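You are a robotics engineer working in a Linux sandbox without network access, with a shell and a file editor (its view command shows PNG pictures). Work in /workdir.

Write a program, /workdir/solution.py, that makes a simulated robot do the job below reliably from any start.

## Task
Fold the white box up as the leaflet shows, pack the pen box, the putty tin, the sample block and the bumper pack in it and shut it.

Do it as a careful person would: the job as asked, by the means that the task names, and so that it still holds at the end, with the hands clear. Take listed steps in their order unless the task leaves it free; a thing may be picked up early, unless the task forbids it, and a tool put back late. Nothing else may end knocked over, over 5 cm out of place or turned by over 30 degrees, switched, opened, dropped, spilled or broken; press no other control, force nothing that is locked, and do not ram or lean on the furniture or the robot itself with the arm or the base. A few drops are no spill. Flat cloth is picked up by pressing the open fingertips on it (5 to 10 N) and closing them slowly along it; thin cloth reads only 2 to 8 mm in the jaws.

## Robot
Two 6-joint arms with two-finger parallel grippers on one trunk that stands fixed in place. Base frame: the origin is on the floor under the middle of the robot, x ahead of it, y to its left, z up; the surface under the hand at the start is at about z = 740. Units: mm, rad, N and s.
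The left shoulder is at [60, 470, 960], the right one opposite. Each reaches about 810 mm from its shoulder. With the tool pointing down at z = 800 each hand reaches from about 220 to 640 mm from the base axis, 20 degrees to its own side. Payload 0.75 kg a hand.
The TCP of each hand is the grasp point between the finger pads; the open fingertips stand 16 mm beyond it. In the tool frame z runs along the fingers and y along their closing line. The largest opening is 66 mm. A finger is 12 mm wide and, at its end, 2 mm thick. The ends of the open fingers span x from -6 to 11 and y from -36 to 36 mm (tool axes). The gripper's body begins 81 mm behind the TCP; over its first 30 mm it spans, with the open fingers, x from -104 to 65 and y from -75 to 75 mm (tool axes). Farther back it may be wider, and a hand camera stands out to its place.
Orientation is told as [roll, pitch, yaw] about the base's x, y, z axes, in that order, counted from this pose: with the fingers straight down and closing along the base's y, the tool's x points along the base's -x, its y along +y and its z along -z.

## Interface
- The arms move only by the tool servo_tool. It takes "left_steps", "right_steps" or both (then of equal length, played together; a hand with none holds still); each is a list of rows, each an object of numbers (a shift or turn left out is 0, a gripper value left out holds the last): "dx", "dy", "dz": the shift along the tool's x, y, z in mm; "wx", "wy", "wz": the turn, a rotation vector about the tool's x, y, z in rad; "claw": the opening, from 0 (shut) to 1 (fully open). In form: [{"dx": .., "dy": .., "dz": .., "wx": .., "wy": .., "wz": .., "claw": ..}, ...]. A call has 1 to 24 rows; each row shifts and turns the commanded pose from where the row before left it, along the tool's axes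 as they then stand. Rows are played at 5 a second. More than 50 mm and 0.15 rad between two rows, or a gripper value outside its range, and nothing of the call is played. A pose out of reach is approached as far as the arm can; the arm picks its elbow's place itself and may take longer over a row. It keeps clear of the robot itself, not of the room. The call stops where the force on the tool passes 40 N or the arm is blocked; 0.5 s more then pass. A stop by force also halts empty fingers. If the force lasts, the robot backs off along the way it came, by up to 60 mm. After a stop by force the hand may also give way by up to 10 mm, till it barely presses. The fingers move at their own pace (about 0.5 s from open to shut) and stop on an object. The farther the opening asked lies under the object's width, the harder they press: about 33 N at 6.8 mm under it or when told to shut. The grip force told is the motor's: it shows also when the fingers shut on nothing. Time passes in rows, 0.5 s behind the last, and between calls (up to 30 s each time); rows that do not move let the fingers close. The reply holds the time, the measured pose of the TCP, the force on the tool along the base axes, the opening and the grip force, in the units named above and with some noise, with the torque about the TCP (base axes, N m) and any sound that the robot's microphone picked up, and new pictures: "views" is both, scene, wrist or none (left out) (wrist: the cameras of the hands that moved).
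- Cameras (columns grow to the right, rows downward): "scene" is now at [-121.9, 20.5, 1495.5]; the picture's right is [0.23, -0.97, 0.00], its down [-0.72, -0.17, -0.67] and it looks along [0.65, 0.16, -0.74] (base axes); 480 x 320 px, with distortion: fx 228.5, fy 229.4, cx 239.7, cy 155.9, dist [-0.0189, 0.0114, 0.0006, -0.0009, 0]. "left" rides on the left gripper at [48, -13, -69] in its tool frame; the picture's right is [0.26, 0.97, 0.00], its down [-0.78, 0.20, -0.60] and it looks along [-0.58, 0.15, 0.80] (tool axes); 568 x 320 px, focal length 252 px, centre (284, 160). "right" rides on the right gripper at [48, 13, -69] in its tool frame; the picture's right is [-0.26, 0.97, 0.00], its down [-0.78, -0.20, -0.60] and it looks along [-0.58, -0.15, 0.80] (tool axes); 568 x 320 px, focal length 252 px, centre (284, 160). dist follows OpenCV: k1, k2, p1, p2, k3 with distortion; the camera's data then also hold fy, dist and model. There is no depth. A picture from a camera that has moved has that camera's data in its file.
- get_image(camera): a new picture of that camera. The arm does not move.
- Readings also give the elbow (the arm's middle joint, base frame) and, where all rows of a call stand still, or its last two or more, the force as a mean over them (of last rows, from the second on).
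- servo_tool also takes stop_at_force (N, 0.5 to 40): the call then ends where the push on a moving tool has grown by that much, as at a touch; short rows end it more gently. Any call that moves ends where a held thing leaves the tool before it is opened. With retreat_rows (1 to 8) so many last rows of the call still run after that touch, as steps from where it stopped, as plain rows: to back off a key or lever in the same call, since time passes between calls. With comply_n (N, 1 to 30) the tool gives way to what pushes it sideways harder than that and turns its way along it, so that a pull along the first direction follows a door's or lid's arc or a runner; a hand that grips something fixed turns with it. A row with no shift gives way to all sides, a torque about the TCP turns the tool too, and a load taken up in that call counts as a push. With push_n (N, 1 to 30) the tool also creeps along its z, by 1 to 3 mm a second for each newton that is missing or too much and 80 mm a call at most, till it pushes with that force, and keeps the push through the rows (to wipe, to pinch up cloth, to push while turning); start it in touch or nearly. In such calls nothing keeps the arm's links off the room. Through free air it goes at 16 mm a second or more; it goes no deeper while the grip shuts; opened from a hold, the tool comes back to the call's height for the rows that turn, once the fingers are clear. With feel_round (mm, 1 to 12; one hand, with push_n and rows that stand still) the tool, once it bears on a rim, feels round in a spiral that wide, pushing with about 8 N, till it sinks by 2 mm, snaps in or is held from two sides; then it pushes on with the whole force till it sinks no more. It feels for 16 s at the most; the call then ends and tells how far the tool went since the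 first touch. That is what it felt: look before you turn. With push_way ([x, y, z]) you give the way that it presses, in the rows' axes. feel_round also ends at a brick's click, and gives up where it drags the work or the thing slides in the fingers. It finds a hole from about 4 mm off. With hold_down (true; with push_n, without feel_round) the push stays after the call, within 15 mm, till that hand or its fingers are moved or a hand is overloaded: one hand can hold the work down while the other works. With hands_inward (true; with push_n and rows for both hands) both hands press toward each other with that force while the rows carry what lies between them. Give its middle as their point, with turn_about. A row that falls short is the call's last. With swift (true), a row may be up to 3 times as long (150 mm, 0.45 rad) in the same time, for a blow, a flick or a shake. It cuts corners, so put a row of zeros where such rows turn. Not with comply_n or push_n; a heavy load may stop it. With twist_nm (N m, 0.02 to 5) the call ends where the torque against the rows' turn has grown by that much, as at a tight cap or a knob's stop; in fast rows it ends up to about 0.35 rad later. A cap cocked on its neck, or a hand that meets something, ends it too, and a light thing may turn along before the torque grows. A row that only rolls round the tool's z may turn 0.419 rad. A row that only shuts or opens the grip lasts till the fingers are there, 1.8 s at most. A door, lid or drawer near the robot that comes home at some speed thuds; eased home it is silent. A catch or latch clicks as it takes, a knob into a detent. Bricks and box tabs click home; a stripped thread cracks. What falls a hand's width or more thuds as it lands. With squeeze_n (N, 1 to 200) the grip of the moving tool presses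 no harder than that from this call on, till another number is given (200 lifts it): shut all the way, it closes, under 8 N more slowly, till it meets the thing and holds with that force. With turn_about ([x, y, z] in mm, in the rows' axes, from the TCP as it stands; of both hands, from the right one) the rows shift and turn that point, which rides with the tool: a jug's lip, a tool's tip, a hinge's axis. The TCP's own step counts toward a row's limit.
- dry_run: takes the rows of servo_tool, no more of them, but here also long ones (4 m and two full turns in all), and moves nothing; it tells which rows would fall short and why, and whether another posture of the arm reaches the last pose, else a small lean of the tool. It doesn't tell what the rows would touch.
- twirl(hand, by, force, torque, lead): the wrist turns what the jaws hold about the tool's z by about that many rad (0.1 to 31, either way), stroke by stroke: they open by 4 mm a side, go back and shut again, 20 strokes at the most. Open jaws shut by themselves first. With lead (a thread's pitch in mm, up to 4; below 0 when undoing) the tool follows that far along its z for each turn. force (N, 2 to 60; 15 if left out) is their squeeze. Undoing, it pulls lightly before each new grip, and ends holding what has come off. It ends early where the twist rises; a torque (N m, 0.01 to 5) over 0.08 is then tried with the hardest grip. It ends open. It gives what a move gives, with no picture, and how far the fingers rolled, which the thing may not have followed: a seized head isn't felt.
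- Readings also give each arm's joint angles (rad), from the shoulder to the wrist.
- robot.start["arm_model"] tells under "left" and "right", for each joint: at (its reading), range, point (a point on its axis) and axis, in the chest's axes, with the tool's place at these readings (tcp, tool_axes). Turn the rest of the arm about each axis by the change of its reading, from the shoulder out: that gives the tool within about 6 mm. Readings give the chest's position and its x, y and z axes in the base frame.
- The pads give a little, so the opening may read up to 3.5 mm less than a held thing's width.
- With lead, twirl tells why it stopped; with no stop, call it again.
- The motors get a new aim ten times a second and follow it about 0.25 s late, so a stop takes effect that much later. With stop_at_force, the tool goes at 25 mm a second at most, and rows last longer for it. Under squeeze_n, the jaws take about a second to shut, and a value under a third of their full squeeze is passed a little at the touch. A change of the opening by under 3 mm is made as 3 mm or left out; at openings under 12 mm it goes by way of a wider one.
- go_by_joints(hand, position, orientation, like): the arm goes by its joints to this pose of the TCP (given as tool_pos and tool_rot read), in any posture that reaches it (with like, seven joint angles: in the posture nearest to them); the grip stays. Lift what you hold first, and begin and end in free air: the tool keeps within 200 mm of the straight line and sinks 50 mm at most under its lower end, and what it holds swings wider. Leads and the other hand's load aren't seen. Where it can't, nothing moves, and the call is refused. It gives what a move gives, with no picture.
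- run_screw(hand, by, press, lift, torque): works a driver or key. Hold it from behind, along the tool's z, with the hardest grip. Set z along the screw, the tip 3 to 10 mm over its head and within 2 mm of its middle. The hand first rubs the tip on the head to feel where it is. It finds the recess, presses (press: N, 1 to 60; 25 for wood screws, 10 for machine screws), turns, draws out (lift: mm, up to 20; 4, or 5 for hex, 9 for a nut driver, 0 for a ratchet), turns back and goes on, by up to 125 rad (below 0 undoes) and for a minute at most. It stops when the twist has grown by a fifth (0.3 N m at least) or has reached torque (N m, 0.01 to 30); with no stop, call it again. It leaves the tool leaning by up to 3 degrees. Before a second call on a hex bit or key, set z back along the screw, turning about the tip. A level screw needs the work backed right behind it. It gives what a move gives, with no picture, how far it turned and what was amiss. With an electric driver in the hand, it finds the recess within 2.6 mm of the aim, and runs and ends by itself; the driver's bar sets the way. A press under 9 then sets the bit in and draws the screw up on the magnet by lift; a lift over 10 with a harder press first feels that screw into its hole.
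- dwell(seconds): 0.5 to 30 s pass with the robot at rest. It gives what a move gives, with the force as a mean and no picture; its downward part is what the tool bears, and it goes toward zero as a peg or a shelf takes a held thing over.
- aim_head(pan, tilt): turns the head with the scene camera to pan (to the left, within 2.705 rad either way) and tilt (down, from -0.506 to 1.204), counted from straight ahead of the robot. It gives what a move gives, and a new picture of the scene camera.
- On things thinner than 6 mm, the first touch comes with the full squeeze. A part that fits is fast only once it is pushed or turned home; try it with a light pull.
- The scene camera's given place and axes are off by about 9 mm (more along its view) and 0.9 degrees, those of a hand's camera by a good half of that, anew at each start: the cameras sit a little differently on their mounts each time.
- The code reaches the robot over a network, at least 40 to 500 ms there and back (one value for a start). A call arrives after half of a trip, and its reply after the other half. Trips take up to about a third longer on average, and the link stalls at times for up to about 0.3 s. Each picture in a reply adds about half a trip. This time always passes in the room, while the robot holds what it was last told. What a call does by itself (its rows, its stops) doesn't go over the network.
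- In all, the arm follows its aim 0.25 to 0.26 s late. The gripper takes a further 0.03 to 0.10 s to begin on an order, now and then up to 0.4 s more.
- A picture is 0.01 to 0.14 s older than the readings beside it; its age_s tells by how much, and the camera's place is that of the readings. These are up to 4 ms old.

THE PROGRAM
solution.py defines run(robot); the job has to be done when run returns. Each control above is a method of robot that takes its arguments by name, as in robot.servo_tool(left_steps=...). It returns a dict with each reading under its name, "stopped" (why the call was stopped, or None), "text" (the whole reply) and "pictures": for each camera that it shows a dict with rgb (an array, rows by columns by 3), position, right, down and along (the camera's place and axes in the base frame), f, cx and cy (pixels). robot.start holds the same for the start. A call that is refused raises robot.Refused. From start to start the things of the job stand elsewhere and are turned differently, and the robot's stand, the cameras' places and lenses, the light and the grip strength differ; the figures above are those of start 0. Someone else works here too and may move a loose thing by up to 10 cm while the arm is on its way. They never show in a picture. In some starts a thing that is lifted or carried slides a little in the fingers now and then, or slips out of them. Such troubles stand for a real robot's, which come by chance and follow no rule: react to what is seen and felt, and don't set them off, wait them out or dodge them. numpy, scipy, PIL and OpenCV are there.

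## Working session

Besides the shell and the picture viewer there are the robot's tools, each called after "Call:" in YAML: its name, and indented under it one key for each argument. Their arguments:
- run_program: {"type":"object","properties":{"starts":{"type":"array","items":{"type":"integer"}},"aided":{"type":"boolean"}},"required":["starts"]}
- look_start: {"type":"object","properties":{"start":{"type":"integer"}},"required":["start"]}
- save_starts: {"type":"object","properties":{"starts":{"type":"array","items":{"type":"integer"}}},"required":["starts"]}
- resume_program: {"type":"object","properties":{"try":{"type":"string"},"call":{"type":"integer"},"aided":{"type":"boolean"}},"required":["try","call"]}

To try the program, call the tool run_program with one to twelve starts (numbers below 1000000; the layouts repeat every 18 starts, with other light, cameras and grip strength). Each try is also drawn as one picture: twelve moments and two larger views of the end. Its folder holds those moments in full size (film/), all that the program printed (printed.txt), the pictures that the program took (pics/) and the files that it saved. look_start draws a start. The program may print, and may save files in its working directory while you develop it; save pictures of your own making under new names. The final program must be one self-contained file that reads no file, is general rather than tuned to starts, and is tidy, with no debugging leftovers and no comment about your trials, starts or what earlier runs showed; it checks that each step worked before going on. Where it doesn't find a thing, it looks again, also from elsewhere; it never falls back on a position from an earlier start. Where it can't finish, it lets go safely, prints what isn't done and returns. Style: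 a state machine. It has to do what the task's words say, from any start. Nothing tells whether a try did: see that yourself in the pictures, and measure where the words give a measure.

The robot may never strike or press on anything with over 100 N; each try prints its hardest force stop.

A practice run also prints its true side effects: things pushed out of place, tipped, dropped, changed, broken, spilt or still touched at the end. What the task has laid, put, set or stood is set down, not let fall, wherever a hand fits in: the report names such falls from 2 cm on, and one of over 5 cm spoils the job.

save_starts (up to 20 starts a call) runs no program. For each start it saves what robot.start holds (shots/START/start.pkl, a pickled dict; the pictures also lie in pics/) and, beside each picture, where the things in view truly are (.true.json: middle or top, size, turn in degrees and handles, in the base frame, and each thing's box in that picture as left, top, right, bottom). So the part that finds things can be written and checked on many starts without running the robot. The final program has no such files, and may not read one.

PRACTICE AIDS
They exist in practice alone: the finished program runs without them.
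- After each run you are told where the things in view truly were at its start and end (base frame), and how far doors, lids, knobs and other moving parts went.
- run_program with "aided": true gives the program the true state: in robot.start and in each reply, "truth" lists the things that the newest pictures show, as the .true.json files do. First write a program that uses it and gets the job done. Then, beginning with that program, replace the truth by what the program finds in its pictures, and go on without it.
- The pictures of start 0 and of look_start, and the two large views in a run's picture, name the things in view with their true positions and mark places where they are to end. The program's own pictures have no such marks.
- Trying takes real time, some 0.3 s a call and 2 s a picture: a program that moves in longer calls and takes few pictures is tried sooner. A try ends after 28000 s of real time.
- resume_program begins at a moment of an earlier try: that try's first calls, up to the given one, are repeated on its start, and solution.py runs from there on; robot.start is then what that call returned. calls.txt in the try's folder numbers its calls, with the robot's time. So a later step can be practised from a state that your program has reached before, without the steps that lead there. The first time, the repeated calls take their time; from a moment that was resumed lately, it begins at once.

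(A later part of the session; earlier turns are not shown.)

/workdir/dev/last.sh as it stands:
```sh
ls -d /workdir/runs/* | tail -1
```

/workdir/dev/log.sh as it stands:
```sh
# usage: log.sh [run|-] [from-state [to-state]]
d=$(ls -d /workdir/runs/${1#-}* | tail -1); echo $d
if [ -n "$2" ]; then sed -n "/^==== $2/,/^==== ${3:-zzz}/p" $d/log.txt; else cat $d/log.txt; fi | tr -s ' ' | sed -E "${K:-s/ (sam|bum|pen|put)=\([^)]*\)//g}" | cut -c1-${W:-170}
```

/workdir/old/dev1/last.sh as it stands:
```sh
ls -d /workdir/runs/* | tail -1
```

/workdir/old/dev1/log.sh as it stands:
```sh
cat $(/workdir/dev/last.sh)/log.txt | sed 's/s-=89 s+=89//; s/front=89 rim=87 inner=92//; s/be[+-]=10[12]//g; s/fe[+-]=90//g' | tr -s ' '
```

```bash
cd /workdir; cat src/60* src/65* src/80*
```

```text
# ---------------------------------------------------------------- the workplace

class Job:
    """The robot, what it knows of the table, and the moves that all steps share."""

    def __init__(self, robot):
        self.rig = Rig(robot)
        self.arms = list(self.rig.arms.values())
        self.head_errors = np.zeros(6)
        self.box = self.leaflet = self.station = None
        self.things = {}         # the things whose places are known
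        self.mistaken = set()    # those that were not where the scene camera seemed to show them
        self.packed = set()

    def hands(self):
        """The arm at the box's front and the arm at its lid."""
        return self.arms[::-self.box.side]

    def other(self, arm):
        return self.arms[arm is self.arms[0]]

    def obstacles(self, arm, opening=JAW):
        return Obstacles(arm, opening, self.other(arm), self.box, self.leaflet, list(self.things.values()))

    def view(self, arm=None):
        name = arm.name if arm else "scene"
        return View(self.rig.call("get_image", camera=name)["pictures"][name], arm, self.head_errors, self.arms)

    def travel(self, arm, q, opening=JAW):
        """Go to a posture through free air."""
        require(in_range(q), f"the {arm.name} hand can't reach")
        self.release(arm)
        for _ in range(3):
            self.rig.play(arm, [(via, SLACK, opening) for via in self.obstacles(arm, opening).route(q) + [q]])
            if norm(arm.lag()) < 7 and norm(rotvec(arm.pose().R.T @ arm.aim().R)) < rad(2):
                return
            self.rig.anchor(arm, arm.read_pose())
        raise Trouble(f"the {arm.name} hand doesn't get to where it is sent")

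    def rest(self, arm):
        if norm(arm.aim().p - REST[arm.name].p) > 1:
            self.travel(arm, posture(arm.name, REST[arm.name]))

    def best(self, arm, stroke, *choices):
        _, option = self.obstacles(arm).easiest(stroke, choices)
        require(option, f"the {arm.name} hand has no room")
        return option

    def plan(self, arm, stroke, *choices):
        return list(stroke(*self.best(arm, stroke, *choices)))

    def approach(self, arm, key, way=25 * UP):
        self.travel(arm, posture(arm.name, key.pose.shifted(way)), key.opening)
        self.rig.follow(arm, key.but(push=SLACK))

    def leave(self, arm, by=45 * UP):
        arm.holding = None
        self.rig.follow(arm, arm.key(push=SLACK), arm.key().shifted(by), step=12)

    def release(self, arm):
        if arm.holding:
            self.leave(arm, 75 * UP)

    def face(self, arm, at):
        """Bring a hand's camera over a point of the box."""
        self.release(arm)
        self.travel(arm, viewpoint(arm, self.box.pose()(at), self.obstacles(arm), 270))

    def look(self, *creases, arm=None, at=(0, 0, 20), shapes=({},)):
        """Measure where the box is and how far these creases are folded. An arm that is given goes to look."""
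        if arm:
            self.face(arm, at)
        views = [self.view(each) for each in [None] + self.arms]
        fits = [track(views, self.box.folded(shape), creases) for shape in shapes]
        elsewhere = max(score for score, _ in fits) < 80 and find_box(views[0], self.box)
        if elsewhere:
            fits.append(track(views, elsewhere, creases))
        score, box = max(fits, key=lambda fit: fit[0] + cover(views[0], fit[1]) / 20)
        require(score > 10, "the box is not where it was")
        self.move_box(box.place)
        self.box = box
        return box.angles

    def move_box(self, place):
        """Note a new place of the box and of what is in it. Returns the motion."""
        move, self.box = self.box.moved(place).pose() @ self.box.pose().inverse(), self.box.moved(place)
        self.things.update({name: Thing(name, move @ self.things[name].pose) for name in self.packed})
        return move

    def find_blank(self):
        view = self.view()
        blank = find_blank(view)
        require(blank, "the flat box is not to be seen")
        self.box = track([view], blank, ())[1]

    def floor(self, spot):
        return TABLE + 3 * bool((abs(self.box.pose().back(spot)[:2]) < 92).all())

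    def clearance(self, points, name):
        """How far points are, at the least, from the box's standing panels and from the things but this one."""
        standing = {panel: placing for panel, placing in self.box.frames().items() if placing.R[2, 2] < 0.99}
        others = [thing.distance(points) for thing in self.things.values() if thing.name != name]
        return np.min([card_distance(standing, points)] + others)

    def nearer(self, spot):
        return min(self.arms, key=lambda arm: norm(spot - SHOULDER[arm.name]))

    def peer(self, arm, spot, distance, avoid=()):
        self.rest(self.other(arm))
        self.travel(arm, viewpoint(arm, spot, self.obstacles(arm), distance, avoid))
        return self.view(arm)

    def find_things(self, *names):
        """Find things with the scene camera; what it doesn't show, the hands look for."""
        def views():
            yield self.view()
            for spot in [self.box.pose().p] + [vec(x, y, TABLE) for y in (450, 250, -250, -450) for x in (330, 540)]:
                yield self.peer(self.nearer(spot), spot, 330)

        for view in views():
            found = {name: find_thing(view, name) for name in names if view.arm or name not in self.mistaken}
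            self.things.update({name: thing for name, thing in found.items() if thing})
            names = [name for name in names if not found.get(name)]
            if not names:
                return
        raise Trouble(f"the {names[0]} is not to be seen")

    def look_at(self, arm, name):
        """See a thing from close by, from one place after another."""
        last, tried = lying(name, *self.things[name].place(), self.floor(self.things[name].pose.p)), []
        for distance in (220, 280, 250, 330):
            thing = find_thing(self.peer(arm, last.pose.p, distance, tried), name, last, 150)
            tried.append(arm.q)
            if thing:
                self.things[name] = thing
                return thing
        del self.things[name]
        self.mistaken.add(name)
        raise Trouble(f"the {name} is not where it was seen")


REST = {hand: Pose((300, 480 * side, 1000), DOWNWARD) for hand, side in SIDE.items()}


# ---------------------------------------------------------------- strokes on the card

LEANS = (20, -20, 28, -28, 10, -10, 36, -36, 43, -43)
UPRIGHT_FIRST = (0, 10, -10) + LEANS[:4] + LEANS[6:]
FLIPS = (1, -1)
OUTER, BOTH, INNER = 1, 0, -1
WALL, SPAN, GRIP = 49.5, 183.0, 18.0    # a wall's height, the base's width, how deep the jaws take a panel
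SIDES = ("near side", "far side")
FRONT_EARS = ("near front ear", "far front ear")
BACK_EARS = ("near back ear", "far back ear")
WINGS = ("near wing", "far wing")
FRONT, LID = ("front", "rim", "inner"), ("back", "lid")
SHAPES = {FRONT: ((0, 0, 0), (15, 63, 0), (60, 65, 10), (70, 70, 55), (89, 80, 99)),
          LID: ((2, 2), (28, 14), (48, 25), (65, 45), (88, 55), (89, 90))}


def shapes_of(creases):
    """The ways that the rows of panels which begin with these creases may stand."""
    return [{}] + [dict(zip(row, shape)) for row in SHAPES if row[0] in creases for shape in SHAPES[row]]


class Across:
    """Keys with the jaws across a crease. The tool leans along the crease; flip tells which finger is the outer."""

    def __init__(self, crease, along, lean, flip):
        self.crease, self.along, self.flip = crease, along, flip
        self.upright = frame(vec(0, np.sin(rad(lean)), -np.cos(rad(lean))), vec(-flip, 0, 0))

    def key(self, finger, spot, tilt, opening=JAW, standing=False, **more):
        """A fingertip at a spot of the crease's cross-section, with the hand tilted outward."""
        R = self.crease.R @ rot_y(-rad(tilt)) @ self.upright
        side = finger * self.flip
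        tip = low_corner(R, opening, side) if standing else fingertip(opening, side)
        return tip_at(self.crease((spot[0], self.along, spot[1])), R, tip, opening, **more)


def section(*panels, off=0.0):
    """In a crease's cross-section, the end of a row of panels, each given by its bend and its width."""
    angle, spot = 0.0, np.zeros(2)
    for bend, width in panels:
        angle += rad(bend)
        spot = spot + width * vec(-np.cos(angle), np.sin(angle))
    return spot + off * vec(np.sin(angle), np.cos(angle))


def under(edge, tilt, depth):
    """Where the outer fingertip is when an edge lies so far up its pad, or as far up as the table allows."""
    way = vec(np.sin(rad(tilt + 5)), -np.cos(rad(tilt + 5)))
    return edge + way * np.clip((edge[1] - 1.5) / -way[1], 0, depth)


def hold(job, arm, spot, swings=(20, 35, 0, -20), leans=(38, 30, 20, 45, 10)):
    """Press the base to the table with both fingertips."""
    if arm.holding != spot:
        point = job.box.pose()((*spot, 1.5))

        def stroke(swing, lean):
            R = leaning(arm.name, point, lean, swing=swing)
            return [tip_at(point + height * UP, R, low_corner(R), JAW) for height in (0, 60)]

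        job.approach(arm, job.plan(arm, stroke, swings, leans)[0], 60 * UP)
        job.rig.follow(arm, arm.key(push=-20 * UP))
        arm.holding = spot
    job.rig.press(arm, 27)


def drag(job, arm, points, shift, force, opening):
    """Bear down on one of these points with the fingertips and slide what lies under them."""
    def stroke(point, lean, roll):
        R = leaning(arm.name, point, lean, roll=roll)
        return [tip_at(point + by, R, low_corner(R), opening) for by in (SLACK, shift, 25 * UP)]

    start, end, _ = job.plan(arm, stroke, points, (10, 20, 30, 40, 48, 54), (0,) if opening else (0, 90, -90))
    job.approach(arm, start)
    job.rig.follow(arm, start.but(push=-0.85 * force * UP))
    job.rig.follow(arm, start.but(push=force * (0.43 * unit(shift) - UP)), end, step=6)
    job.rig.follow(arm, Key(arm.pose(), push=SLACK))
    job.leave(arm)


def grip_wall(job, arm, name, along, leans, depth=17):
    """Take a standing wall between the jaws from above. Returns the key of the grip."""
    angle = job.box.angles[name]

    def stroke(lean, flip):
        key = Across(job.box.crease(name), along, lean, flip).key(BOTH, section((angle, WALL - depth)), 90 - angle, 30)
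        return [key, key.drawn(45)]

    key, above = job.plan(arm, stroke, leans, FLIPS)
    job.approach(arm, key, above.pose.p - key.pose.p)
    pinch(job, arm, name)
    return key


def pinch(job, arm, name):
    job.rig.grip(arm, 0.0)
    require(1.0 < arm.opening() < 9.0, f"the {name} is not in the jaws")


def prying(across, width, box):
    """The keys that press a fingertip into a flat panel's edge, lift it by friction, and let it go again."""
    def key(angle, gap=0, force=(0, 0, 0)):
        return across.key(OUTER, section((angle, width + gap), off=-1.2), 8, standing=True, box=box,
                          push=across.crease.R @ rot_y(rad(angle)) @ force)

    return [key(0, 8), *(key(angle, force=(7, 0, 0.7)) for angle in (0, 2, 6, 12, 18, 24, 30, 36)), key(24, 20)]


def pry(job, arm, keys):
    """Bend a crease so far that its panel stays a little off the table. It has to be quick, since the tip creeps."""
    rig, inward = job.rig, unit(keys[1].push * (1, 1, 0))
    job.approach(arm, keys[0].shifted(UP), 18 * UP)
    rig.follow(arm, keys[0].but(push=-6 * UP))
    drift = arm.pose().p - keys[0].pose.p
    edge = keys[1].shifted(drift - inward * (drift @ inward))
    for down in (6, 3, 0):
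        rig.follow(arm, edge.but(push=9 * inward - down * UP), edge.but(push=7 * inward - 8 * UP))
        if arm.lag() @ inward < 4:
            break
    rig.follow(arm, *(key.shifted(arm.pose().p - keys[1].pose.p) for key in keys[1:]), step=30)


def scoop(job, arm, beside, beneath):
    """Feel for the table beside a raised edge, then slide the fingertip under the edge just clear of the table."""
    job.rig.follow(arm, beside.but(push=-8 * UP))
    sunk = arm.lag()[2]
    clear = (3 - sunk if sunk < 3.5 else 3) * UP    # beyond the table's edge there is nothing to feel
    job.rig.follow(arm, beside.shifted(clear).but(push=SLACK), beneath.shifted(clear))


def hook_side(job, arm, name):
    """Hook a finger behind a side that stands a little off the table, and fold it well over."""
    crease, s = job.box.crease(name), np.sign(PANELS[name][1][0])

    def stroke(tilt, lean, flip):
        across, keys = Across(crease, 35 * s, lean * s, flip), []
        for angle in np.linspace(job.box.angles[name], 119, 10):
            tip = under(section((angle, WALL), off=-1.5), min(tilt, 85 - angle), 17)
            push = crease.R @ rot_y(rad(angle)) @ (3 * max(np.cos(rad(angle)), 0), 0, 3.5)
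            keys.append(across.key(OUTER, tip, min(tilt, 105 - angle), standing=True, push=push))
        return [keys[0].shifted(-14 * crease.R[:, 0])] + keys

    keys = job.plan(arm, stroke, (15, 8, 0), (-28, -36, -43), FLIPS)
    job.approach(arm, keys[0])
    job.rig.follow(arm, *keys[1:])
    job.rig.wait(7)
    away = keys[-6].shifted(crease.R @ (-8, 0, 35))
    job.rig.follow(arm, *(key.but(push=SLACK) for key in (keys[-3], keys[-6], away)), step=12)
    job.box.angles[name] = 68


def fold_ear(job, arm, name, peak):
    """Sweep an ear round its crease with the shut fingers."""
    pivot, now = PANELS[name][1], job.box.angles[name]
    way = np.sign(peak - now)
    spot = vec(np.sign(pivot[0]) * 120, np.sign(pivot[1]) * 130, -9 * way)
    frames = [job.box.folded({name: angle}).frames()[name] for angle in np.linspace(now - 22 * way, peak, 12)]
    rise = 45 * np.sign(pivot[0]) * frames[0].R[:, 0]

    def stroke(slant):
        R = leaning(arm.name, frames[0](spot), *slant)
        return [tip_at(placing(spot), R, opening=0.0, push=way * placing.R[:, 2]) for placing in frames]

    slants = sorted(itertools.product((-10, 0, 10, 20, 30), (0, -15, 15)),
                    key=lambda slant: stroke(slant)[0].pose.R[:, 2] @ rise)
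    keys = job.plan(arm, stroke, slants)
    job.approach(arm, keys[0], rise)
    job.rig.follow(arm, *keys[1:], step=14)
    job.rig.wait(5)
    job.rig.follow(arm, *(key.but(push=SLACK) for key in [*keys[-3:-8:-2], keys[-7].shifted(rise)]), step=16)


def twist(job, arm, name, peak):
    """Take a wing or the flap between the jaws while the lid stands off the table, and turn it round its crease."""
    crease, s = job.box.crease(name), np.sign(PANELS[name][1][0])

    def stroke(flip, slant):
        keys = []
        for angle in np.linspace(job.box.angles[name], peak, 8):
            across = rad(np.interp(angle, (0, 90), (slant, 25)) if s else 90 - slant)
            panel = crease @ Pose(R=rot_y(rad(angle)))
            R = panel.R @ frame(vec(np.sin(across), (s or 1) * np.cos(across), 0), flip * UP)
            keys.append(tip_at(panel((-27 if s else -23, -s * 53, 0)), R, opening=0.0))
        return keys

    keys = job.plan(arm, stroke, FLIPS, (25, 15, 8) if s else UPRIGHT_FIRST)
    job.approach(arm, keys[0].but(opening=40), -45 * keys[0].pose.R[:, 2])
    pinch(job, arm, name)
    job.rig.follow(arm, *keys[1:], step=18)
    job.rig.wait(2)
    job.rig.follow(arm, *keys[-2:-5:-1], step=18)
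    job.rig.grip(arm, 14)
    job.rig.follow(arm, arm.key().drawn(45), step=25)
    job.box.angles[name] = 0.55 * peak


def press_over(job, arm, name, peak):
    """Stand one finger on the lid, with the lid on the table, and draw a wing down toward it with the other."""
    s, angles = np.sign(PANELS[name][1][0]), job.box.angles
    wide = -40 * np.cos(rad(angles[name])) - 12
    spans = [(vec(wide, 4), vec(wide + JAW, 4), down) for down in (0, 0.33, 0.66)] + [(vec(-21, 0), vec(45, 0), 1)]
    spans += [(section((angle, 28), off=-1.5) - (0, 1.5), vec(45, 0), 1) for angle in np.linspace(70, peak, 8)]

    def stroke(lean, flip):
        keys = []
        for outer, inner, down in spans:
            box = job.box.folded({crease: angles[crease] * (1 - down) for crease in ("back", "lid")})
            tilt = -deg(np.arctan2(outer[1] - inner[1], inner[0] - outer[0]))
            key = Across(box.crease(name), -25 * s, lean * s, flip).key(
                INNER, inner + (2, 1.5), tilt, min(norm(outer - inner), JAW), standing=True, box=box)
            keys.append(key.but(opening=key.opening - 2) if tilt else key)
        return keys

    keys = job.plan(arm, stroke, (25, 35, 42), FLIPS)
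    job.approach(arm, keys[0], -55 * keys[0].pose.R[:, 2])
    job.rig.follow(arm, *keys[1:4], keys[3].but(push=-18 * UP), step=12)
    for key in keys[4:]:
        job.rig.follow(arm, key.but(push=7 * job.box.crease(name).R[:, 0] - 18 * UP), step=12)
    job.rig.wait(5)
    job.rig.follow(arm, keys[-2].but(push=-10 * UP), *keys[-3:5:-1], keys[5].but(push=SLACK), step=20)
    job.leave(arm, 75 * UP)
    job.box.angles.update({name: 88, "back": 2, "lid": 2})


def sweep_lid(job, arm, back, lid):
    """Get a tilted finger under the lid's end and raise it till back wall and lid stand at these angles."""
    crease, start = job.box.crease("back"), job.box.angles
    end = "flap" if start["flap"] < 20 else "lid"

    def stroke(lean, flip):
        keys = []
        for part in np.linspace(0, 1, 9) ** 1.3:
            box = job.box.folded({name: start[name] + part * (angle - start[name])
                                  for name, angle in (("back", back), ("lid", lid))})
            edge = crease.back(box.frames()[end]((0, PANELS[end][3][:, 1].max() + 1, -1.5)))[::2]
            tilt = np.interp(box.angles["back"] + box.angles["lid"], (30, 100), (43, 6))
            tip = under(edge, tilt, 18) if part else (edge[0] + 8, max(edge[1] - 18, -1.2))
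            keys.append(Across(crease, 0, lean, flip).key(OUTER, tip, tilt, standing=not part, box=box))
        return [keys[0].shifted((-30 if end == "flap" else -52) * crease.R[:, 0])] + keys

    keys = job.plan(arm, stroke, UPRIGHT_FIRST, FLIPS)
    job.approach(arm, keys[0])
    scoop(job, arm, *keys[:2])
    job.rig.follow(arm, keys[2], step=12)
    job.rig.work(arm, *keys[3:], most=2.5)
    job.rig.wait(6)
    away = keys[5].shifted(-30 * crease.R[:, 0])
    job.rig.follow(arm, keys[8].but(push=SLACK), *keys[7:4:-1], away, away.shifted(70 * UP), step=16)
    job.box.angles.update(back=0.4 * back, lid=0.4 * lid)


def fetch_box(job):
    """If the box has left its station, slide it back by its near side."""
    off = job.station - job.box.place
    if job.box.angles["near side"] > 50 and (norm(off[:2]) > 30 or abs(off[2]) > rad(8)):
        arm, other = job.hands()
        job.rest(other)
        key = grip_wall(job, arm, "near side", 0, UPRIGHT_FIRST)
        job.rig.follow(arm, Key(job.move_box(job.station) @ key.pose).shifted(2 * UP))
        job.rig.grip(arm, 24)
        job.rig.follow(arm, arm.key().drawn(50), step=25)
        job.look(arm=arm)


# ---------------------------------------------------------------- the state machine

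TRIES = 5

# For each state: its part of the job, the creases that it may leave at any angle if it fails, and where to go on then.
Step = collections.namedtuple("Step", "part creases again")
STEPS = {
    survey: Step("finding the box", None, survey),
    clear_table: Step("making room", None, clear_table),
    bring_blank: Step("bringing the blank within reach", None, bring_blank),
    raise_near_side: Step("lifting the blank", SIDES, bring_blank),
    stand_sides: Step("standing the sides up", SIDES, stand_sides),
    fold_front_ears: Step("folding the front ears", SIDES + FRONT_EARS, stand_sides),
    crease_rim: Step("creasing the rim", SIDES + FRONT_EARS + FRONT, stand_sides),
    roll_front: Step("rolling the front wall over the ears", SIDES + FRONT, roll_front),
    lock_front: Step("locking its tabs", SIDES + FRONT, roll_front),
    fold_back_ears: Step("folding the back ears", BACK_EARS, fold_back_ears),
    raise_back: Step("raising the back wall", LID, raise_back),
    crease_wings: Step("creasing wings and flap", LID + WINGS + ("flap",), raise_back),
    fold_wings: Step("folding the wings in", LID + WINGS, fold_wings),
    pack: Step("packing", (), pack),
    stand_lid: Step("standing the lid up", LID, stand_lid),
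    shut_lid: Step("shutting the lid", LID + ("flap",), stand_lid),
    inspect: Step("seeing that it stays shut", LID + ("flap",), stand_lid),
}


def back_off(job):
    """Let go of everything and bring both hands clear."""
    rig = job.rig
    for arm in sorted(job.arms, key=lambda arm: bool(arm.holding)):
        with contextlib.suppress(Trouble, rig.robot.Refused):
            arm.holding = arm.load = None
            rig.follow(arm, Key(arm.pose(), push=SLACK))
            if job.obstacles(arm, arm.jaws).room(arm.q) < 10:
                rig.grip(arm, min(arm.opening() + 14, JAW))
                rig.follow(arm, arm.key().drawn(35), arm.key().drawn(50).shifted(35 * UP))
    for arm in job.arms:
        with contextlib.suppress(Trouble, rig.robot.Refused):
            job.rest(arm)
            rig.anchor(arm, REST[arm.name])


def take_stock(job, creases):
    """Find the box anew, see how these creases stand, and bring it back to its station."""
    shapes = shapes_of(creases)
    job.box.angles["base"] = 0
    found = find_box(job.view(), *map(job.box.folded, shapes))
    require(found, "the box is not to be seen")
    job.move_box(found.place)
    front, back = job.hands()
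    job.face(front, (0, -110, 50))
    job.look(*creases, arm=back, at=(0, 170, 110), shapes=shapes)
    fetch_box(job)
    for arm in job.arms:
        job.rest(arm)


def run(robot):
    """Each state does one step, checks it and returns the next. After a failure the robot takes stock and goes on."""
    job, state, unknown, failures = Job(robot), survey, None, collections.Counter()
    while state:
        try:
            if unknown is not None:
                take_stock(job, unknown)
            state, unknown = state(job), None
        except (Trouble, robot.Refused) as trouble:
            back_off(job)
            failures[state] += 1
            if failures[state] == TRIES:
                left = [step.part for step in STEPS.values()][list(STEPS).index(state):]
                print(f"Stopped, because {trouble}. Not done: {', '.join(left)}.")
                return
            print(f"Trouble with {STEPS[state].part}: {trouble}. Trying again.")
            _, unknown, state = STEPS[state]
    print("The box is folded, packed and shut.")
```

```bash
cd /workdir; bash dev/log.sh 107_start42 roll_front | sed -n '17,88p' | cut -c1-150; echo; bash dev/log.sh 107_start44 roll_front lock_front | sed -n '17,88p' | cut -c1-150
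```

```text
 268 R1 -29,-110,30 e1,-2,0 P2,2,-1 F0,-1,-4 o66 g0 front=22
 269 R2 -28,-106,37 e2,-5,-4 P3,4,-3 F-2,-3,-4 o66 g1 front=32
 270 R5 -27,-92,40 e3,-2,-2 P3,5,-2 F-3,-6,-1 o66 g1 front=52
 271 L7 -87,60,6 e-7,4,-1 P0,0,-25 F-6,6,30 o25 g0 [r F-2,-6,-0] ns=89 nfe=86 front=50 B=(414,-3,y0,t0)
 272 L1 -87,60,6 e-7,4,-1 P0,0,-22 F-6,7,27 o25 g0 nfe=87
 273 R4 -28,-83,40 e2,-2,-1 P1,3,1 F-3,-6,0 o66 g1 [l F-5,5,28] ffe=75 front=59 rim=60
 274 R4 -28,-76,39 e2,-2,0 P0,2,2 F-2,-6,-1 o66 g1 nfe=88 ffe=85 front=70 rim=59
 275 R3 -27,-70,39 e3,-1,3 P-1,3,2 F-1,-7,2 o66 g0 nfe=89 ffe=92 front=77 rim=58
 276 R2 -27,-66,38 e3,0,3 P-1,3,0 F-2,-7,2 o66 g1 ffe=100 front=83 rim=55
 277 R7 -31,-65,5 e-1,0,0 P-1,3,-22 F4,-3,24 o66 g0 ns=90 ffe=101 inner=0
 278 R4 -31,-64,4 e-1,2,-1 P0,1,-24 F3,6,23 o61 g9 fs=64 nfe=90 ffe=107 front=88 rim=53
 279 R1 -31,-64,4 e-1,2,-1 P0,1,-28 F4,5,27 o61 g8 
 280 L9 -100,57,11 e0,1,0 F2,-3,-3 o66 g0 [r F2,3,27] ns=81 nfe=95 front=89 rim=52 B=(415,-3,y0,t0)
 281 L7 -100,56,78 e0,0,1 F1,0,-3 o66 g0 ns=80
 look s36 e-1.1,-0.2,-0.6 
 look s37 e-1.5,-0.5,-0.5 
 best l roll_front.poking.<lambda> [20, 0, 0] 1.0
 285 L22 111,53,65 e0,0,1 F-5,4,1 o0 g26 nfe=96 rim=51
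 286 L3 133,60,65 e0,0,-1 F-5,4,0 o0 g26 
 287 L4 132,61,35 e-1,1,-1 F1,-1,1 o0 g26 
 288 L2 125,61,36 e6,1,0 P1,-1,-1 F6,-5,-2 o0 g26 fs=66 ffe=106
 289 L2 113,61,40 e2,1,4 P-3,2,2 F4,-1,0 o0 g26 fs=80 ffe=96
 290 L1 110,61,41 e4,1,5 P-1,0,0 F7,-4,1 o0 g26 fs=84 ffe=92 B=(414,-3,y0,t0)
 291 L1 103,61,41 e3,1,5 P-2,0,-2 F8,-4,0 o0 g26 fs=92 nfe=97 ffe=90
 292 L1 103,61,41 e7,1,5 P0,-1,-4 F10,-7,0 o0 g26 
 293 L1 103,61,42 e7,1,6 P-2,0,-4 F10,-5,3 o0 g26 ns=70 nfe=106 front=90
 294 dwell [l F9,-3,2] ns=69
 295 L11 111,60,73 e-1,0,2 F0,0,-3 o0 g26 fs=88
 best l roll_front.poking.<lambda> [20, 0, -45] 1.0
 296 L15 -138,62,64 e-4,2,-2 F0,0,1 o0 g26 
 297 L4 -135,61,35 e-1,1,-1 F0,-1,2 o0 g26 nfe=107
 298 L2 -119,59,37 e0,-1,1 P0,-1,0 F-2,3,1 o0 g26 
 299 L1 -115,59,37 e-3,-1,1 P1,-1,-1 F-4,5,4 o0 g26 ns=70
 300 L1 -108,58,39 e-3,-2,3 P2,-2,-3 F-6,6,6 o0 g26 ns=78 nfe=100
 301 L1 -103,57,39 e-2,-3,3 P2,-2,-3 F-5,4,6 o0 g25 ns=85 nfe=94
 302 L1 -100,57,38 e-3,-3,2 P2,-1,-3 F-5,5,7 o0 g26 ns=89 nfe=90
 303 L1 -99,57,37 e-3,-3,1 P2,-1,-3 F-4,1,6 o0 g26 ns=90
 304 dwell [l F-4,3,6] ns=91
 305 L10 -113,60,71 e-1,0,0 F0,-1,-2 o0 g25 ns=88
 best l roll_front.poking.<lambda> [50, -30, -60] 0.47
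 306 L20 58,-72,97 e-2,0,1 F-4,4,1 o0 g26 ns=80 fs=87 nfe=98
 307 L3 59,-73,81 e-1,-1,5 F-4,4,4 o0 g25 inner=2
 308 L1 60,-67,69 e0,-2,1 P2,-3,-2 F-2,1,4 o0 g25 ns=82 fs=88 nfe=102 rim=61 inner=6
 309 L2 59,-63,57 e-1,-3,1 P1,0,-2 F0,0,5 o0 g26 ns=84 nfe=105 rim=71 inner=9
 310 L1 61,-64,54 e1,-4,9 P-1,3,-1 F-4,1,8 o0 g25 ns=85 nfe=106 rim=74
 311 L1 62,-65,43 e2,-2,9 P-1,3,-3 F-4,5,11 o0 g26 ns=92 fs=89 rim=89 inner=12
 312 L1 66,-68,44 e6,-1,16 P0,1,-6 F-5,8,17 o0 g26 nfe=105
 313 L2 71,-72,45 e11,0,21 P2,-2,-6 F-5,9,16 o0 g26 rim=90
 314 L1 73,-74,46 e13,1,24 P2,-3,-6 F-6,11,19 o0 g26 nfe=104
 315 R5 -26,-75,3 e-1,6,0 P0,0,-18 F3,8,19 o49 g27 [l F0,2,15] fs=90 nfe=99 ffe=89 front=86 rim=94
 316 R4 -28,-78,3 e-3,12,1 P0,0,-18 F6,12,15 o48 g26 [l F0,-0,13] ns=91 nfe=89 front=85 inner=13 back=-2 lid=-1 B=(410,-6,y2,t1)
 317 L7 51,-58,55 e-9,-9,-12 F10,-22,-14 o0 g26 [r F-6,13,20] ns=88 fs=88 front=83 rim=78 inner=32 back=0 lid=0 B=(388,11,y5,t3)
 318 R1 -34,-85,2 e-9,7,0 P0,0,-10 F1,5,3 o47 g28 rim=76 inner=34 B=(402,-11,y4,t0)
 319 R1 -33,-85,2 e-8,8,0 P0,0,-10 F1,6,4 o47 g28 B=(403,-12,y4,t0)
 320 R1 -32,-88,3 e-7,7,1 P0,0,-10 F0,6,5 o47 g27 B=(403,-15,y4,t0)
 321 R1 -33,-88,2 e-8,6,0 P0,0,-10 F-1,5,5 o47 g28 
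 322 dwell [r F0,6,5] front=82
 323 R4 -25,-93,4 e0,1,2 F-1,-1,-1 o47 g27 B=(413,-21,y2,t0)
 324 R7 -26,-95,59 e-2,0,-3 F0,1,-3 o47 g27 front=81 back=-2 lid=-1 B=(411,-23,y3,t2)
!!!! roll_front 324 Trouble('the inner wall is not rolled over the ears') ['roll_front:1814', 'require:35'] ns=88 fs=88 nfe=89 ffe=89 front=81 rim=76 
 325 L1 60,-47,68 e-2,1,0 F3,-4,-2 o0 g25 B=(411,-22,y3,t2)
 326 L4 60,-47,69 e-1,1,0 F3,-3,-3 o14 g0 B=(412,-22,y3,t2)
 327 L11 56,-6,130 e-1,-1,1 F3,-3,-3 o14 g0 
 328 R1 -25,-95,62 e0,0,0 F-1,0,-2 o47 g27 B=(412,-22,y3,t3)
 329 R4 -25,-94,63 e0,1,1 F0,0,-2 o61 g0 ns=58 fs=68 nfe=77 ffe=72 front=52 rim=62 inner=16 back=0 lid=0 B=(409,-6,y2,t0)
 330 R12 -43,-96,144 e1,-1,0 F0,0,-2 o61 g0 
 331 L19 -113,486,243 e0,3,0 F3,0,0 o66 g0 flap=1
 333 R19 -124,-475,242 e-2,2,-1 F2,1,0 o66 g0 
 336 R11 -66,-209,176 e-2,1,-1 F-2,-1,-1 o66 g0 
 337 L10 -60,273,235 e0,0,-2 F-2,2,0 o66 g0 
 look s91 e0.9,0.2,-0.3 nfe:88/77 ffe:90/72 rim:66/62 inner:8/16
 look s82 e1.2,0.1,-0.4 nfe:88/77 ffe:90/72 rim:69/62 inner:7/16

 248 R1 -30,-109,28 e0,-1,-2 P2,2,-2 F-2,-2,-3 o66 g1 front=20
 249 R2 -30,-105,37 e0,-3,-3 P2,2,-1 F-1,-4,-5 o66 g1 front=33 B=(405,-11,y0,t0)
 250 R5 -28,-92,42 e2,-2,-1 P2,3,1 F-4,-7,-1 o66 g1 nfe=70 front=51
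 251 L7 -84,62,6 e-5,6,0 P0,0,-25 F-6,7,32 o27 g3 [r F-4,-6,1] ns=92 nfe=89 front=48 B=(401,-6,y1,t0)
 252 L1 -83,62,6 e-5,6,0 P0,0,-20 F-7,7,27 o27 g3 
 253 R4 -27,-84,40 e3,-3,-1 P0,1,2 F-3,-7,0 o66 g1 [l F-6,6,26] fs=66 ffe=74 front=57 B=(402,-6,y1,t0)
 254 R4 -26,-75,42 e4,-1,3 P-1,2,3 F-3,-7,2 o66 g2 ffe=84 front=70 rim=60
 255 R3 -26,-72,39 e4,-4,2 P-1,2,2 F0,-7,2 o66 g1 ffe=89 front=75 rim=59
 256 R2 -30,-67,35 e0,-1,0 P-1,4,0 F0,-8,2 o66 g1 ffe=98 front=82 rim=56
 257 R7 -33,-64,7 e-3,2,1 P-1,4,-22 F3,-3,25 o65 g0 nfe=90 ffe=101 front=85 rim=55
 258 R4 -32,-62,7 e-2,3,1 P0,1,-24 F1,1,22 o60 g8 fs=67 ffe=107 front=89 rim=53 inner=0
 259 R1 -32,-62,7 e-2,3,1 P0,1,-29 F0,3,27 o60 g9 ffe=108
 260 L9 -98,57,11 e0,1,0 F3,-2,-2 o66 g0 [r F0,2,29] ns=88 ffe=110 front=90
 261 L7 -98,55,77 e0,-1,0 F0,0,-2 o66 g0 
 look s38 e0.7,-1.0,-0.0 
 look s39 e1.0,-0.5,0.1 
 best l roll_front.poking.<lambda> [20, 0, 0] 1.0
 265 L22 106,41,107 e-1,0,1 F-4,4,1 o0 g23 
 266 L6 132,62,64 e-1,2,-2 F-3,2,0 o0 g23 
 267 L4 134,60,36 e1,0,0 F1,0,1 o0 g23 
 268 L2 120,60,38 e0,0,2 F5,-4,-1 o0 g24 
 269 L1 115,60,41 e4,0,5 P0,-1,-1 F6,-5,-1 o0 g23 fs=73 ffe=106
 270 L1 110,60,42 e4,0,6 P0,-1,-2 F5,-4,1 o0 g23 fs=80 ffe=100
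 271 L1 105,60,43 e5,0,7 P0,-1,-4 F5,-4,3 o0 g23 fs=86 ffe=93
 272 L1 102,61,42 e6,1,6 P1,-1,-4 F7,-3,2 o0 g23 fs=88 ffe=90
 273 L1 102,61,43 e6,1,7 P0,-1,-4 F6,-2,6 o0 g23 fs=89
 274 dwell [l F4,-2,4] 
 275 L10 113,63,71 e1,3,0 F0,0,-2 o0 g23 fs=88
 best l roll_front.poking.<lambda> [20, 0, 90] 1.0
 276 L22 -129,34,143 e1,-1,0 F2,-4,-1 o0 g23 
 277 L4 -134,59,66 e-1,-1,0 F0,-1,2 o0 g23 
 278 L4 -133,60,35 e0,0,-1 F0,-1,2 o0 g23 
 279 L2 -119,59,37 e1,-1,1 P0,1,1 F-2,3,1 o0 g23 
 280 L1 -112,59,37 e0,-1,1 P-1,1,1 F-2,2,1 o0 g23 
 281 L1 -105,60,36 e1,0,0 P-1,1,0 F-2,3,2 o0 g23 
 282 L1 -102,60,36 e-2,0,0 P-1,1,1 F-2,3,1 o0 g23 
 283 L1 -99,60,35 e-3,0,-1 P0,1,0 F-3,5,4 o0 g23 ns=90
 284 L1 -99,59,35 e-3,-1,-1 P0,1,1 F-3,2,-1 o0 g24 ns=91
 285 dwell [l F-3,2,-2] 
 286 L10 -112,60,72 e-1,0,1 F1,1,-2 o0 g23 ns=88
 best l roll_front.poking.<lambda> [50, -30, -60] 0.51
 287 L22 28,-20,223 e-2,1,1 F-2,2,1 o0 g23 
 288 L10 58,-74,95 e-2,-1,-2 F-3,3,1 o0 g23 
 289 L3 57,-74,79 e-3,-2,2 F-3,3,2 o0 g23 rim=54
 290 L1 59,-67,68 e-1,-2,0 P2,-2,-1 F0,-1,2 o0 g23 rim=64 inner=3
 291 L2 58,-62,58 e-2,-2,1 P0,0,-1 F0,-1,2 o0 g23 rim=73 inner=5
 292 L1 60,-62,48 e0,-2,4 P1,1,-1 F-4,3,5 o0 g23 ns=89 fs=89 rim=87 inner=7
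 293 L1 62,-63,39 e2,0,4 P0,1,-2 F-4,4,6 o0 g23 ns=90 fs=90 rim=96 inner=12
 294 L1 62,-66,32 e2,2,4 P1,0,-3 F-4,6,7 o0 g23 rim=98 inner=24
 295 L2 63,-71,27 e3,2,3 P3,-4,-5 F-5,6,7 o0 g23 inner=40
 296 L1 62,-73,25 e2,2,3 P3,-4,-5 F-4,7,7 o0 g23 inner=48
 297 R5 -30,-75,5 e-2,5,2 P0,0,-18 F2,5,20 o43 g8 [l F-4,6,6] inner=50 B=(403,-5,y0,t0)
 298 R4 -31,-84,4 e-2,6,1 P0,0,-18 F3,6,17 o23 g14 [l F-2,3,2] ns=89 fs=89 front=89 rim=86 inner=79 B=(403,-4,y0,t0)
 299 L7 60,-48,67 e0,1,0 F3,-3,-4 o0 g23 [r F2,6,19] rim=85
 300 R1 -31,-89,4 e-3,2,2 P0,0,-10 F3,7,6 o17 g9 ns=88 fs=88 rim=75 inner=95 B=(401,-6,y0,t0)
 301 R1 -31,-90,4 e-3,3,2 P0,0,-10 F2,4,6 o14 g12 rim=71 inner=102
 302 R1 -31,-92,4 e-3,2,2 P0,0,-10 F1,3,7 o8 g22 front=90 rim=72 inner=108 B=(400,-5,y1,t0)
 303 R1 -31,-92,4 e-3,2,2 P0,0,-10 F2,4,6 o8 g22 
 304 dwell [r F1,4,6] 
 305 R4 -29,-94,5 e-1,1,3 F0,1,-1 o34 g0 ns=89 fs=89 rim=77 inner=102 B=(401,-1,y1,t0)
 306 R7 -29,-96,62 e0,-1,0 F-1,-1,-3 o34 g0 rim=79 inner=100
==== lock_front call 307 t 633 ns=89 fs=89 nfe=90 ffe=90 front=90 rim=79 inner=100 B=(401,-1,y1,t0)
```

```bash
cd /workdir; cat src/30*
```

```text
# ---------------------------------------------------------------- the box

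CARD = 741.2


def mirrored(half):
    return half + [(-x, y) for x, y in half[::-1]]


def box_panels():
    """Each panel's parent, crease point, crease axis and outline on the flat blank (y toward the lid)."""
    panels = {
        "base": (None, (91.5, 0), (0, 1), mirrored([(91.5, -96.5), (91.5, 96.5)])),
        "front": ("base", (0, -96.5), (-1, 0), mirrored([(93.8, -145.6), (93.8, -96.5)])),
        "rim": ("front", (0, -145.6), (-1, 0), mirrored([(89.3, -152.3), (89.3, -145.6)])),
        "inner": ("rim", (0, -152.3), (-1, 0), mirrored([(86.8, -197.6), (89.3, -152.3)])),
        "back": ("base", (0, 96.5), (1, 0), mirrored([(90.7, 96.5), (90.7, 145.8)])),
        "lid": ("back", (0, 145.8), (1, 0), mirrored([(87.3, 145.8), (87.3, 328.4)])),
        "flap": ("lid", (0, 328.4), (1, 0), mirrored([(82.2, 328.4), (71, 369)])),
    }
    for s, which in ((1, "far "), (-1, "near ")):
        def sided(points):
            return [(s * x, y) for x, y in points[::s]]
        side = which + "side"
        panels[side] = ("base", (s * 91.5, 0), (0, -s), sided([(91.5, -93), (141, -93), (141, 93), (91.5, 93)]))
        panels[which + "front ear"] = (side, (s * 117, -93), (-1, 0), sided(
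            [(95.3, -93), (95.3, -151.5), (129, -151.5), (139, -132), (139, -93)]))
        panels[which + "back ear"] = (side, (s * 117, 93), (1, 0), sided(
            [(93.5, 93), (139, 93), (138.5, 128.3), (127.8, 148.4), (93.5, 148.4)]))
        panels[which + "wing"] = ("lid", (s * 87.5, 237), (0, -s), sided(
            [(87.5, 150.8), (97, 154), (107, 163), (117, 177), (126.6, 196.4), (126.5, 305.7), (87.5, 321)]))
    return {name: (parent, vec(*pivot, 0), vec(*axis, 0), np.array([(x, y, 0.0) for x, y in outline]))
            for name, (parent, pivot, axis, outline) in panels.items()}


PANELS = box_panels()


class Box:
    """Where the box lies, whether its lid is to the left (side 1) or right (-1), and its creases' angles in degrees."""

    def __init__(self, place, side, angles=None):
        self.place, self.side = np.array(place, float), side
        self.angles = dict.fromkeys(PANELS, 0.0)
        self.angles.update(angles or {})

    def pose(self):
        return Pose((*self.place[:2], CARD), rot_z(self.place[2]) * (1, self.side, 1))

    def folded(self, angles):
        return Box(self.place, self.side, {**self.angles, **angles})

    def moved(self, place):
        return Box(place, self.side, self.angles)

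    def frames(self):
        """For each panel, the motion that takes the flat blank's points to where they are."""
        frames = {}
        for name, (parent, pivot, axis, _) in PANELS.items():
            frames[name] = (frames[parent] if parent else self.pose()) @ about(pivot, axis * rad(self.angles[name]))
        return frames

    def crease(self, name):
        """Axes on a panel's crease: x toward its parent, y along the crease, z off the parent's inner face."""
        parent, pivot, axis, _ = PANELS[name]
        return self.frames()[parent] @ Pose(pivot, frame(UP, axis))


def card_distance(frames, points):
    """How far points are from the nearest panel."""
    least = np.full(len(points), 1e3)
    for name, placing in frames.items():
        local = placing.back(points)
        least = np.minimum(least, np.hypot(local[:, 2], np.minimum(inside_by(PANELS[name][3], local), 0)))
    return least


def inside_by(outline, points):
    """How far points lie within a convex outline that runs anticlockwise; negative outside."""
    along = unit(np.roll(outline, -1, 0) - outline)[:, :2]
    inward = along[:, ::-1] * (-1, 1)
    return (points[..., :2] @ inward.T - (outline[:, :2] * inward).sum(1)).min(-1)


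def card_edges():
    """Points along the panels' edges: panel, place, direction, and the free width beside each (none at a crease)."""
    runs = []
    for name, (_, _, _, outline) in PANELS.items():
        runs += [(name, a, b, None) for a, b in zip(outline, np.roll(outline, -1, 0))]
    for x in (-69, 32.5):
        runs += [("base", vec(x, -86, 0), vec(x + 36.5, -86, 0), 4.5),
                 ("base", vec(x + 36.5, -90.5, 0), vec(x, -90.5, 0), 4.5)]
    found = []
    for name, a, b, gap in runs:
        along = unit(b - a)
        count = max(1, round(norm(b - a) / 5))
        for i in range(count):
            point = a + (b - a) * (i + 0.5) / count
            if point[1] < -197 and 34 < abs(point[0]) < 68:
                point[1] = -200.4
            beside = point + np.outer(np.arange(0.7, 30), np.cross(along, UP))
            covered = np.any([inside_by(panel[3], beside) > -0.2 for panel in PANELS.values()], 0)
            found.append((name, point, along, gap or (float(covered.argmax()) if covered.any() else 99.0)))
    return [np.array(column) for column in zip(*found)]


EDGE_PANEL, EDGE_POINT, EDGE_ALONG, EDGE_FREE = card_edges()
EDGES_OF = {name: np.flatnonzero(EDGE_PANEL == name) for name in PANELS}


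def placed(frames, flat=EDGE_POINT):
    """Where points that belong to the edges are."""
    points = np.empty_like(flat)
    for name, rows in EDGES_OF.items():
        points[..., rows, :] = frames[name](flat[..., rows, :])
    return points
```

```bash
cd /workdir; bash dev/log.sh 107_start43 raise_near_side fold_front_ears | cut -c1-150; grep -h "^!!!! raise_near" runs/{09,10}*/log.txt | cut -c1-200
```

```text
/workdir/runs/107_start43
==== raise_near_side call 92 t 193 B=(460,22,y4,t0)
 best l pinning [-10, 43, 1] 0.9
 93 L21 109,-5,30 e-3,-1,0 F-5,3,2 o0 g20 
 94 L4 110,-5,7 e-1,-2,2 F-5,4,1 o0 g19 
 95 L3 109,-4,3 e-2,0,-2 P0,0,-20 F5,-4,20 o0 g20 
 96 L1 109,-4,4 e-2,-1,-2 P0,0,-23 F6,-2,24 o0 g20 
 97 R16 -125,-108,126 e-1,2,-1 F-3,-3,0 o66 g0 [l F1,-2,24] 
 look s86 e-0.6,-0.2,0.4 
 best r tipping [36, 20, 1] 0.94
 101 R9 -115,6,25 e-1,1,1 F-2,-4,2 o66 g0 
 102 R3 -114,6,9 e0,1,3 F-2,-3,1 o66 g0 
 103 R1 -115,6,5 e-1,1,0 P0,0,-6 F2,-1,13 o66 g0 
 104 R4 -105,2,5 e1,-3,-1 P7,0,-8 F-7,-3,14 o66 g0 [l F5,-4,21] B=(462,22,y4,t0)
 105 R10 -107,3,107 e-4,1,-1 F4,5,-1 o66 g0 [l F3,-1,23] ns=1 fs=2 B=(461,22,y4,t3)
 106 R13 -129,6,24 e0,1,3 F-1,-2,2 o66 g0 
 107 R1 -130,6,20 e-1,1,-1 P0,0,-8 F2,3,9 o64 g0 
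 108 R5 -109,5,23 e-5,1,0 F-3,-4,1 o66 g0 
 109 R20 -54,4,157 e-15,4,-12 F-5,-1,-9 o66 g0 [l F8,-3,26] ns=17 fs=36 front=3 back=11 B=(478,23,y5,t36)
 110 R7 -73,4,146 e-10,4,-3 F-5,1,1 o4 g25 [l F6,-4,22] ns=28 front=2
 111 R4 -73,4,146 e-11,4,-3 F-3,1,0 o4 g25 ns=27
 113 L10 111,-4,79 e0,0,-2 F0,1,-2 o0 g20 ns=15 fs=18 front=1 back=1 B=(496,23,y5,t33)
 114 L20 -132,474,243 e-1,1,0 F3,0,0 o66 g0 back=0 B=(496,23,y5,t34)
 115 R22 -129,-25,35 e0,-1,0 F-1,0,0 o0 g20 STOP stopped in row 22 (right hand): the held thing left the tool; the commanded pose is n ns=16 front=0 B
!!!! raise_near_side 115 Slipped('stopped in row 22 (right hand): the held thing left the tool; the commanded pose is now the measured one') ['raise_n
 116 L1 -133,475,242 e0,1,0 F2,0,1 o66 g0 
 117 R1 -129,-25,38 e1,1,3 F1,0,-3 o0 g19 
 118 R4 -127,-23,40 e3,2,5 F2,1,-1 o14 g0 
 119 R12 -120,-40,127 e2,3,11 F0,-2,-4 o14 g0 ffe=1
 120 L2 -131,473,242 e0,0,-1 F-1,0,-1 o66 g0 
 122 R22 -177,-470,250 e0,0,2 F4,-1,0 o66 g0 fw=1
 123 R2 -196,-485,243 e-1,0,0 F3,1,1 o66 g0 
 126 R11 -67,-208,176 e0,0,-1 F-3,-1,0 o66 g0 
 127 L10 -71,267,236 e-1,1,0 F-2,1,0 o66 g0 
 look s122 e-1.4,0.0,0.3 
 131 L9 -159,500,245 e-2,0,2 F2,0,1 o66 g0 
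 132 R10 -174,-459,242 e-1,1,-1 F2,-1,1 o66 g0 
==== stand_sides call 133 t 278 ns=16 fs=18 B=(465,-13,y1,t0)
 best l hold.stroke [20, 30] 1.0
 134 L19 -4,56,64 e-1,-2,0 F-4,3,1 o66 g0 
 135 L8 -5,57,4 e-2,-1,0 F-3,3,2 o66 g0 
 136 L3 -4,58,3 e-1,0,-1 P0,0,-20 F4,-4,19 o66 g0 
 137 L1 -5,57,3 e-1,-1,-1 P0,0,-26 F4,-4,27 o66 g0 
 138 R12 -123,-166,137 e-2,0,0 F-3,-2,0 o66 g0 [l F3,-3,27] 
 look s87 e-0.9,-0.4,0.1 
 best r hook_side.stroke [8, -43, 1] 1.0
 142 R13 -118,-31,35 e-1,0,0 F-2,-2,1 o66 g0 
 143 R4 -118,-31,10 e-1,0,0 F-2,-1,2 o66 g0 
 144 R22 -51,-28,33 e-3,4,3 P3,0,-1 F-8,-2,5 o66 g1 ns=97 B=(468,-11,y2,t0)
 145 R4 -49,-27,28 e-5,5,4 P3,0,-2 F-10,-3,7 o66 g1 ns=102
 146 dwell [r F-9,-3,7] B=(469,-10,y2,t0)
 147 R14 -86,-31,69 e1,0,0 F2,2,-2 o66 g0 [l F1,-0,29] ns=59
 148 R11 3,-199,163 e1,-3,-2 F1,0,-2 o66 g0 
 look s88 e-1.3,-0.1,-0.1 
 152 L10 -6,55,80 e0,-1,1 F1,0,-2 o66 g0 
 153 L19 -157,498,242 e-1,-1,0 F2,0,0 o66 g0 
 best r grip_wall.stroke [0, 1] 1.0
 154 R11 -132,2,66 e-3,2,-2 F-1,-2,1 o30 g0 
 155 R6 -107,-1,29 e0,-1,1 F-1,-3,2 o30 g0 
 156 R4 -105,-1,29 e2,-1,0 F-2,-3,0 o2 g25 ns=60 B=(470,-10,y2,t0)
 157 R7 -107,-1,31 e0,-1,0 F2,5,-2 o2 g24 B=(419,-11,y0,t1)
 158 R4 -108,0,32 e0,0,1 F2,5,-3 o24 g0 ns=59 B=(419,-11,y0,t0)
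 159 R3 -132,0,74 e0,0,0 F0,6,-2 o24 g0 
 160 R8 -107,-23,156 e0,1,1 F0,0,-2 o66 g0 
 look s76 e-1.3,0.9,0.1 
 look s75 e-1.2,0.9,0.1 
 best l hold.stroke [20, 30] 0.99
 164 L18 -6,57,63 e-3,-1,-1 F-2,3,1 o66 g0 
 165 L8 -4,56,7 e0,-2,3 F-3,2,1 o66 g0 
 166 L3 -4,57,4 e-1,-1,0 P0,0,-20 F4,-3,19 o66 g0 
 167 L1 -5,57,3 e-1,0,-1 P0,0,-26 F5,-5,24 o66 g0 
 168 L1 -5,58,3 e-2,0,-1 P0,0,-29 F4,-4,27 o66 g0 
 169 R4 -40,-69,143 e1,-3,-2 F-2,-3,0 o66 g0 [l F4,-3,28] 
 look s84 e-1.1,0.2,-0.1 
 best r hook_side.stroke [0, -28, 1] 1.0
 173 R22 91,-25,73 e1,-1,1 F-6,-3,1 o66 g0 B=(418,-11,y0,t0)
 174 R5 119,-31,29 e1,-1,0 F-7,-4,1 o66 g0 
 175 R4 119,-31,6 e1,-1,2 F-5,-4,2 o66 g0 
 176 R22 45,-27,30 e0,3,5 P-3,0,-2 F8,4,0 o66 g0 fs=113
 177 R1 45,-28,28 e0,2,4 P-3,0,-2 F7,3,2 o66 g0 fs=115
 178 dwell [r F7,2,-1] fs=116 B=(417,-11,y0,t0)
 179 R12 88,-31,64 e0,0,0 F0,0,-2 o66 g0 fs=68
 180 R6 51,-73,186 e0,0,2 F-1,0,-2 o66 g0 
 look s80 e0.1,0.2,0.0 
==== fold_front_ears call 184 t 384 ns=59 fs=68 B=(417,-11,y0,t0)
!!!! raise_near_side 104 Stopped('stopped in row 8 (left hand): the force on the tool passed its limit at 40 N (the readings are from after the stop); the commanded pose is now the measured one') ['ra
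!!!! raise_near_side 92 Trouble('the near side is not in the jaws') ['raise_near_side:1267', 'pinch:1063', 'require:986'] fs=4 fw=2 B=(435,-23,y4,t4)
!!!! raise_near_side 132 Trouble("the right hand can't reach") ['raise_near_side:1273', 'pry:1085', 'follow:365'] B=(449,166,y-160,t0)
!!!! raise_near_side 119 Trouble('the near side is not in the jaws') ['raise_near_side:1610', 'pinch:1360', 'require:35'] B=(477,21,y20,t1)
!!!! raise_near_side 132 Trouble('the near side is not in the jaws') ['raise_near_side:1648', 'pinch:1398', 'require:35'] B=(419,34,y31,t0)
!!!! raise_near_side 169 Trouble('the near side is not in the jaws') ['raise_near_side:1648', 'pinch:1398', 'require:35'] B=(420,36,y31,t0)
!!!! raise_near_side 207 Trouble('the near side is not in the jaws') ['raise_near_side:1648', 'pinch:1398', 'require:35'] ns=3 B=(420,39,y31,t0)
!!!! raise_near_side 245 Trouble('the near side is not in the jaws') ['raise_near_side:1648', 'pinch:1398', 'require:35'] ns=3 B=(420,43,y30,t0)
!!!! raise_near_side 164 Trouble('done') ['raise_near_side:1646', 'pry:2403'] B=(421,32,y33,t0)
!!!! raise_near_side 175 Trouble('done') ['raise_near_side:1646', 'pry:2404'] B=(420,34,y33,t0)
!!!! raise_near_side 152 Trouble('done') ['raise_near_side:1646', 'pry:2409'] B=(419,34,y32,t0)
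!!!! raise_near_side 129 Slipped('stopped in row 18 (left hand): the held thing left the tool; the commanded pose is now the measured one') ['raise_near_side:1659', 'follow:383', 'play:368'] ns=14 fs=
!!!! raise_near_side 115 Slipped('stopped in row 22 (right hand): the held thing left the tool; the commanded pose is now the measured one') ['raise_near_side:1659', 'follow:383', 'play:368'] ns=16 fs
```

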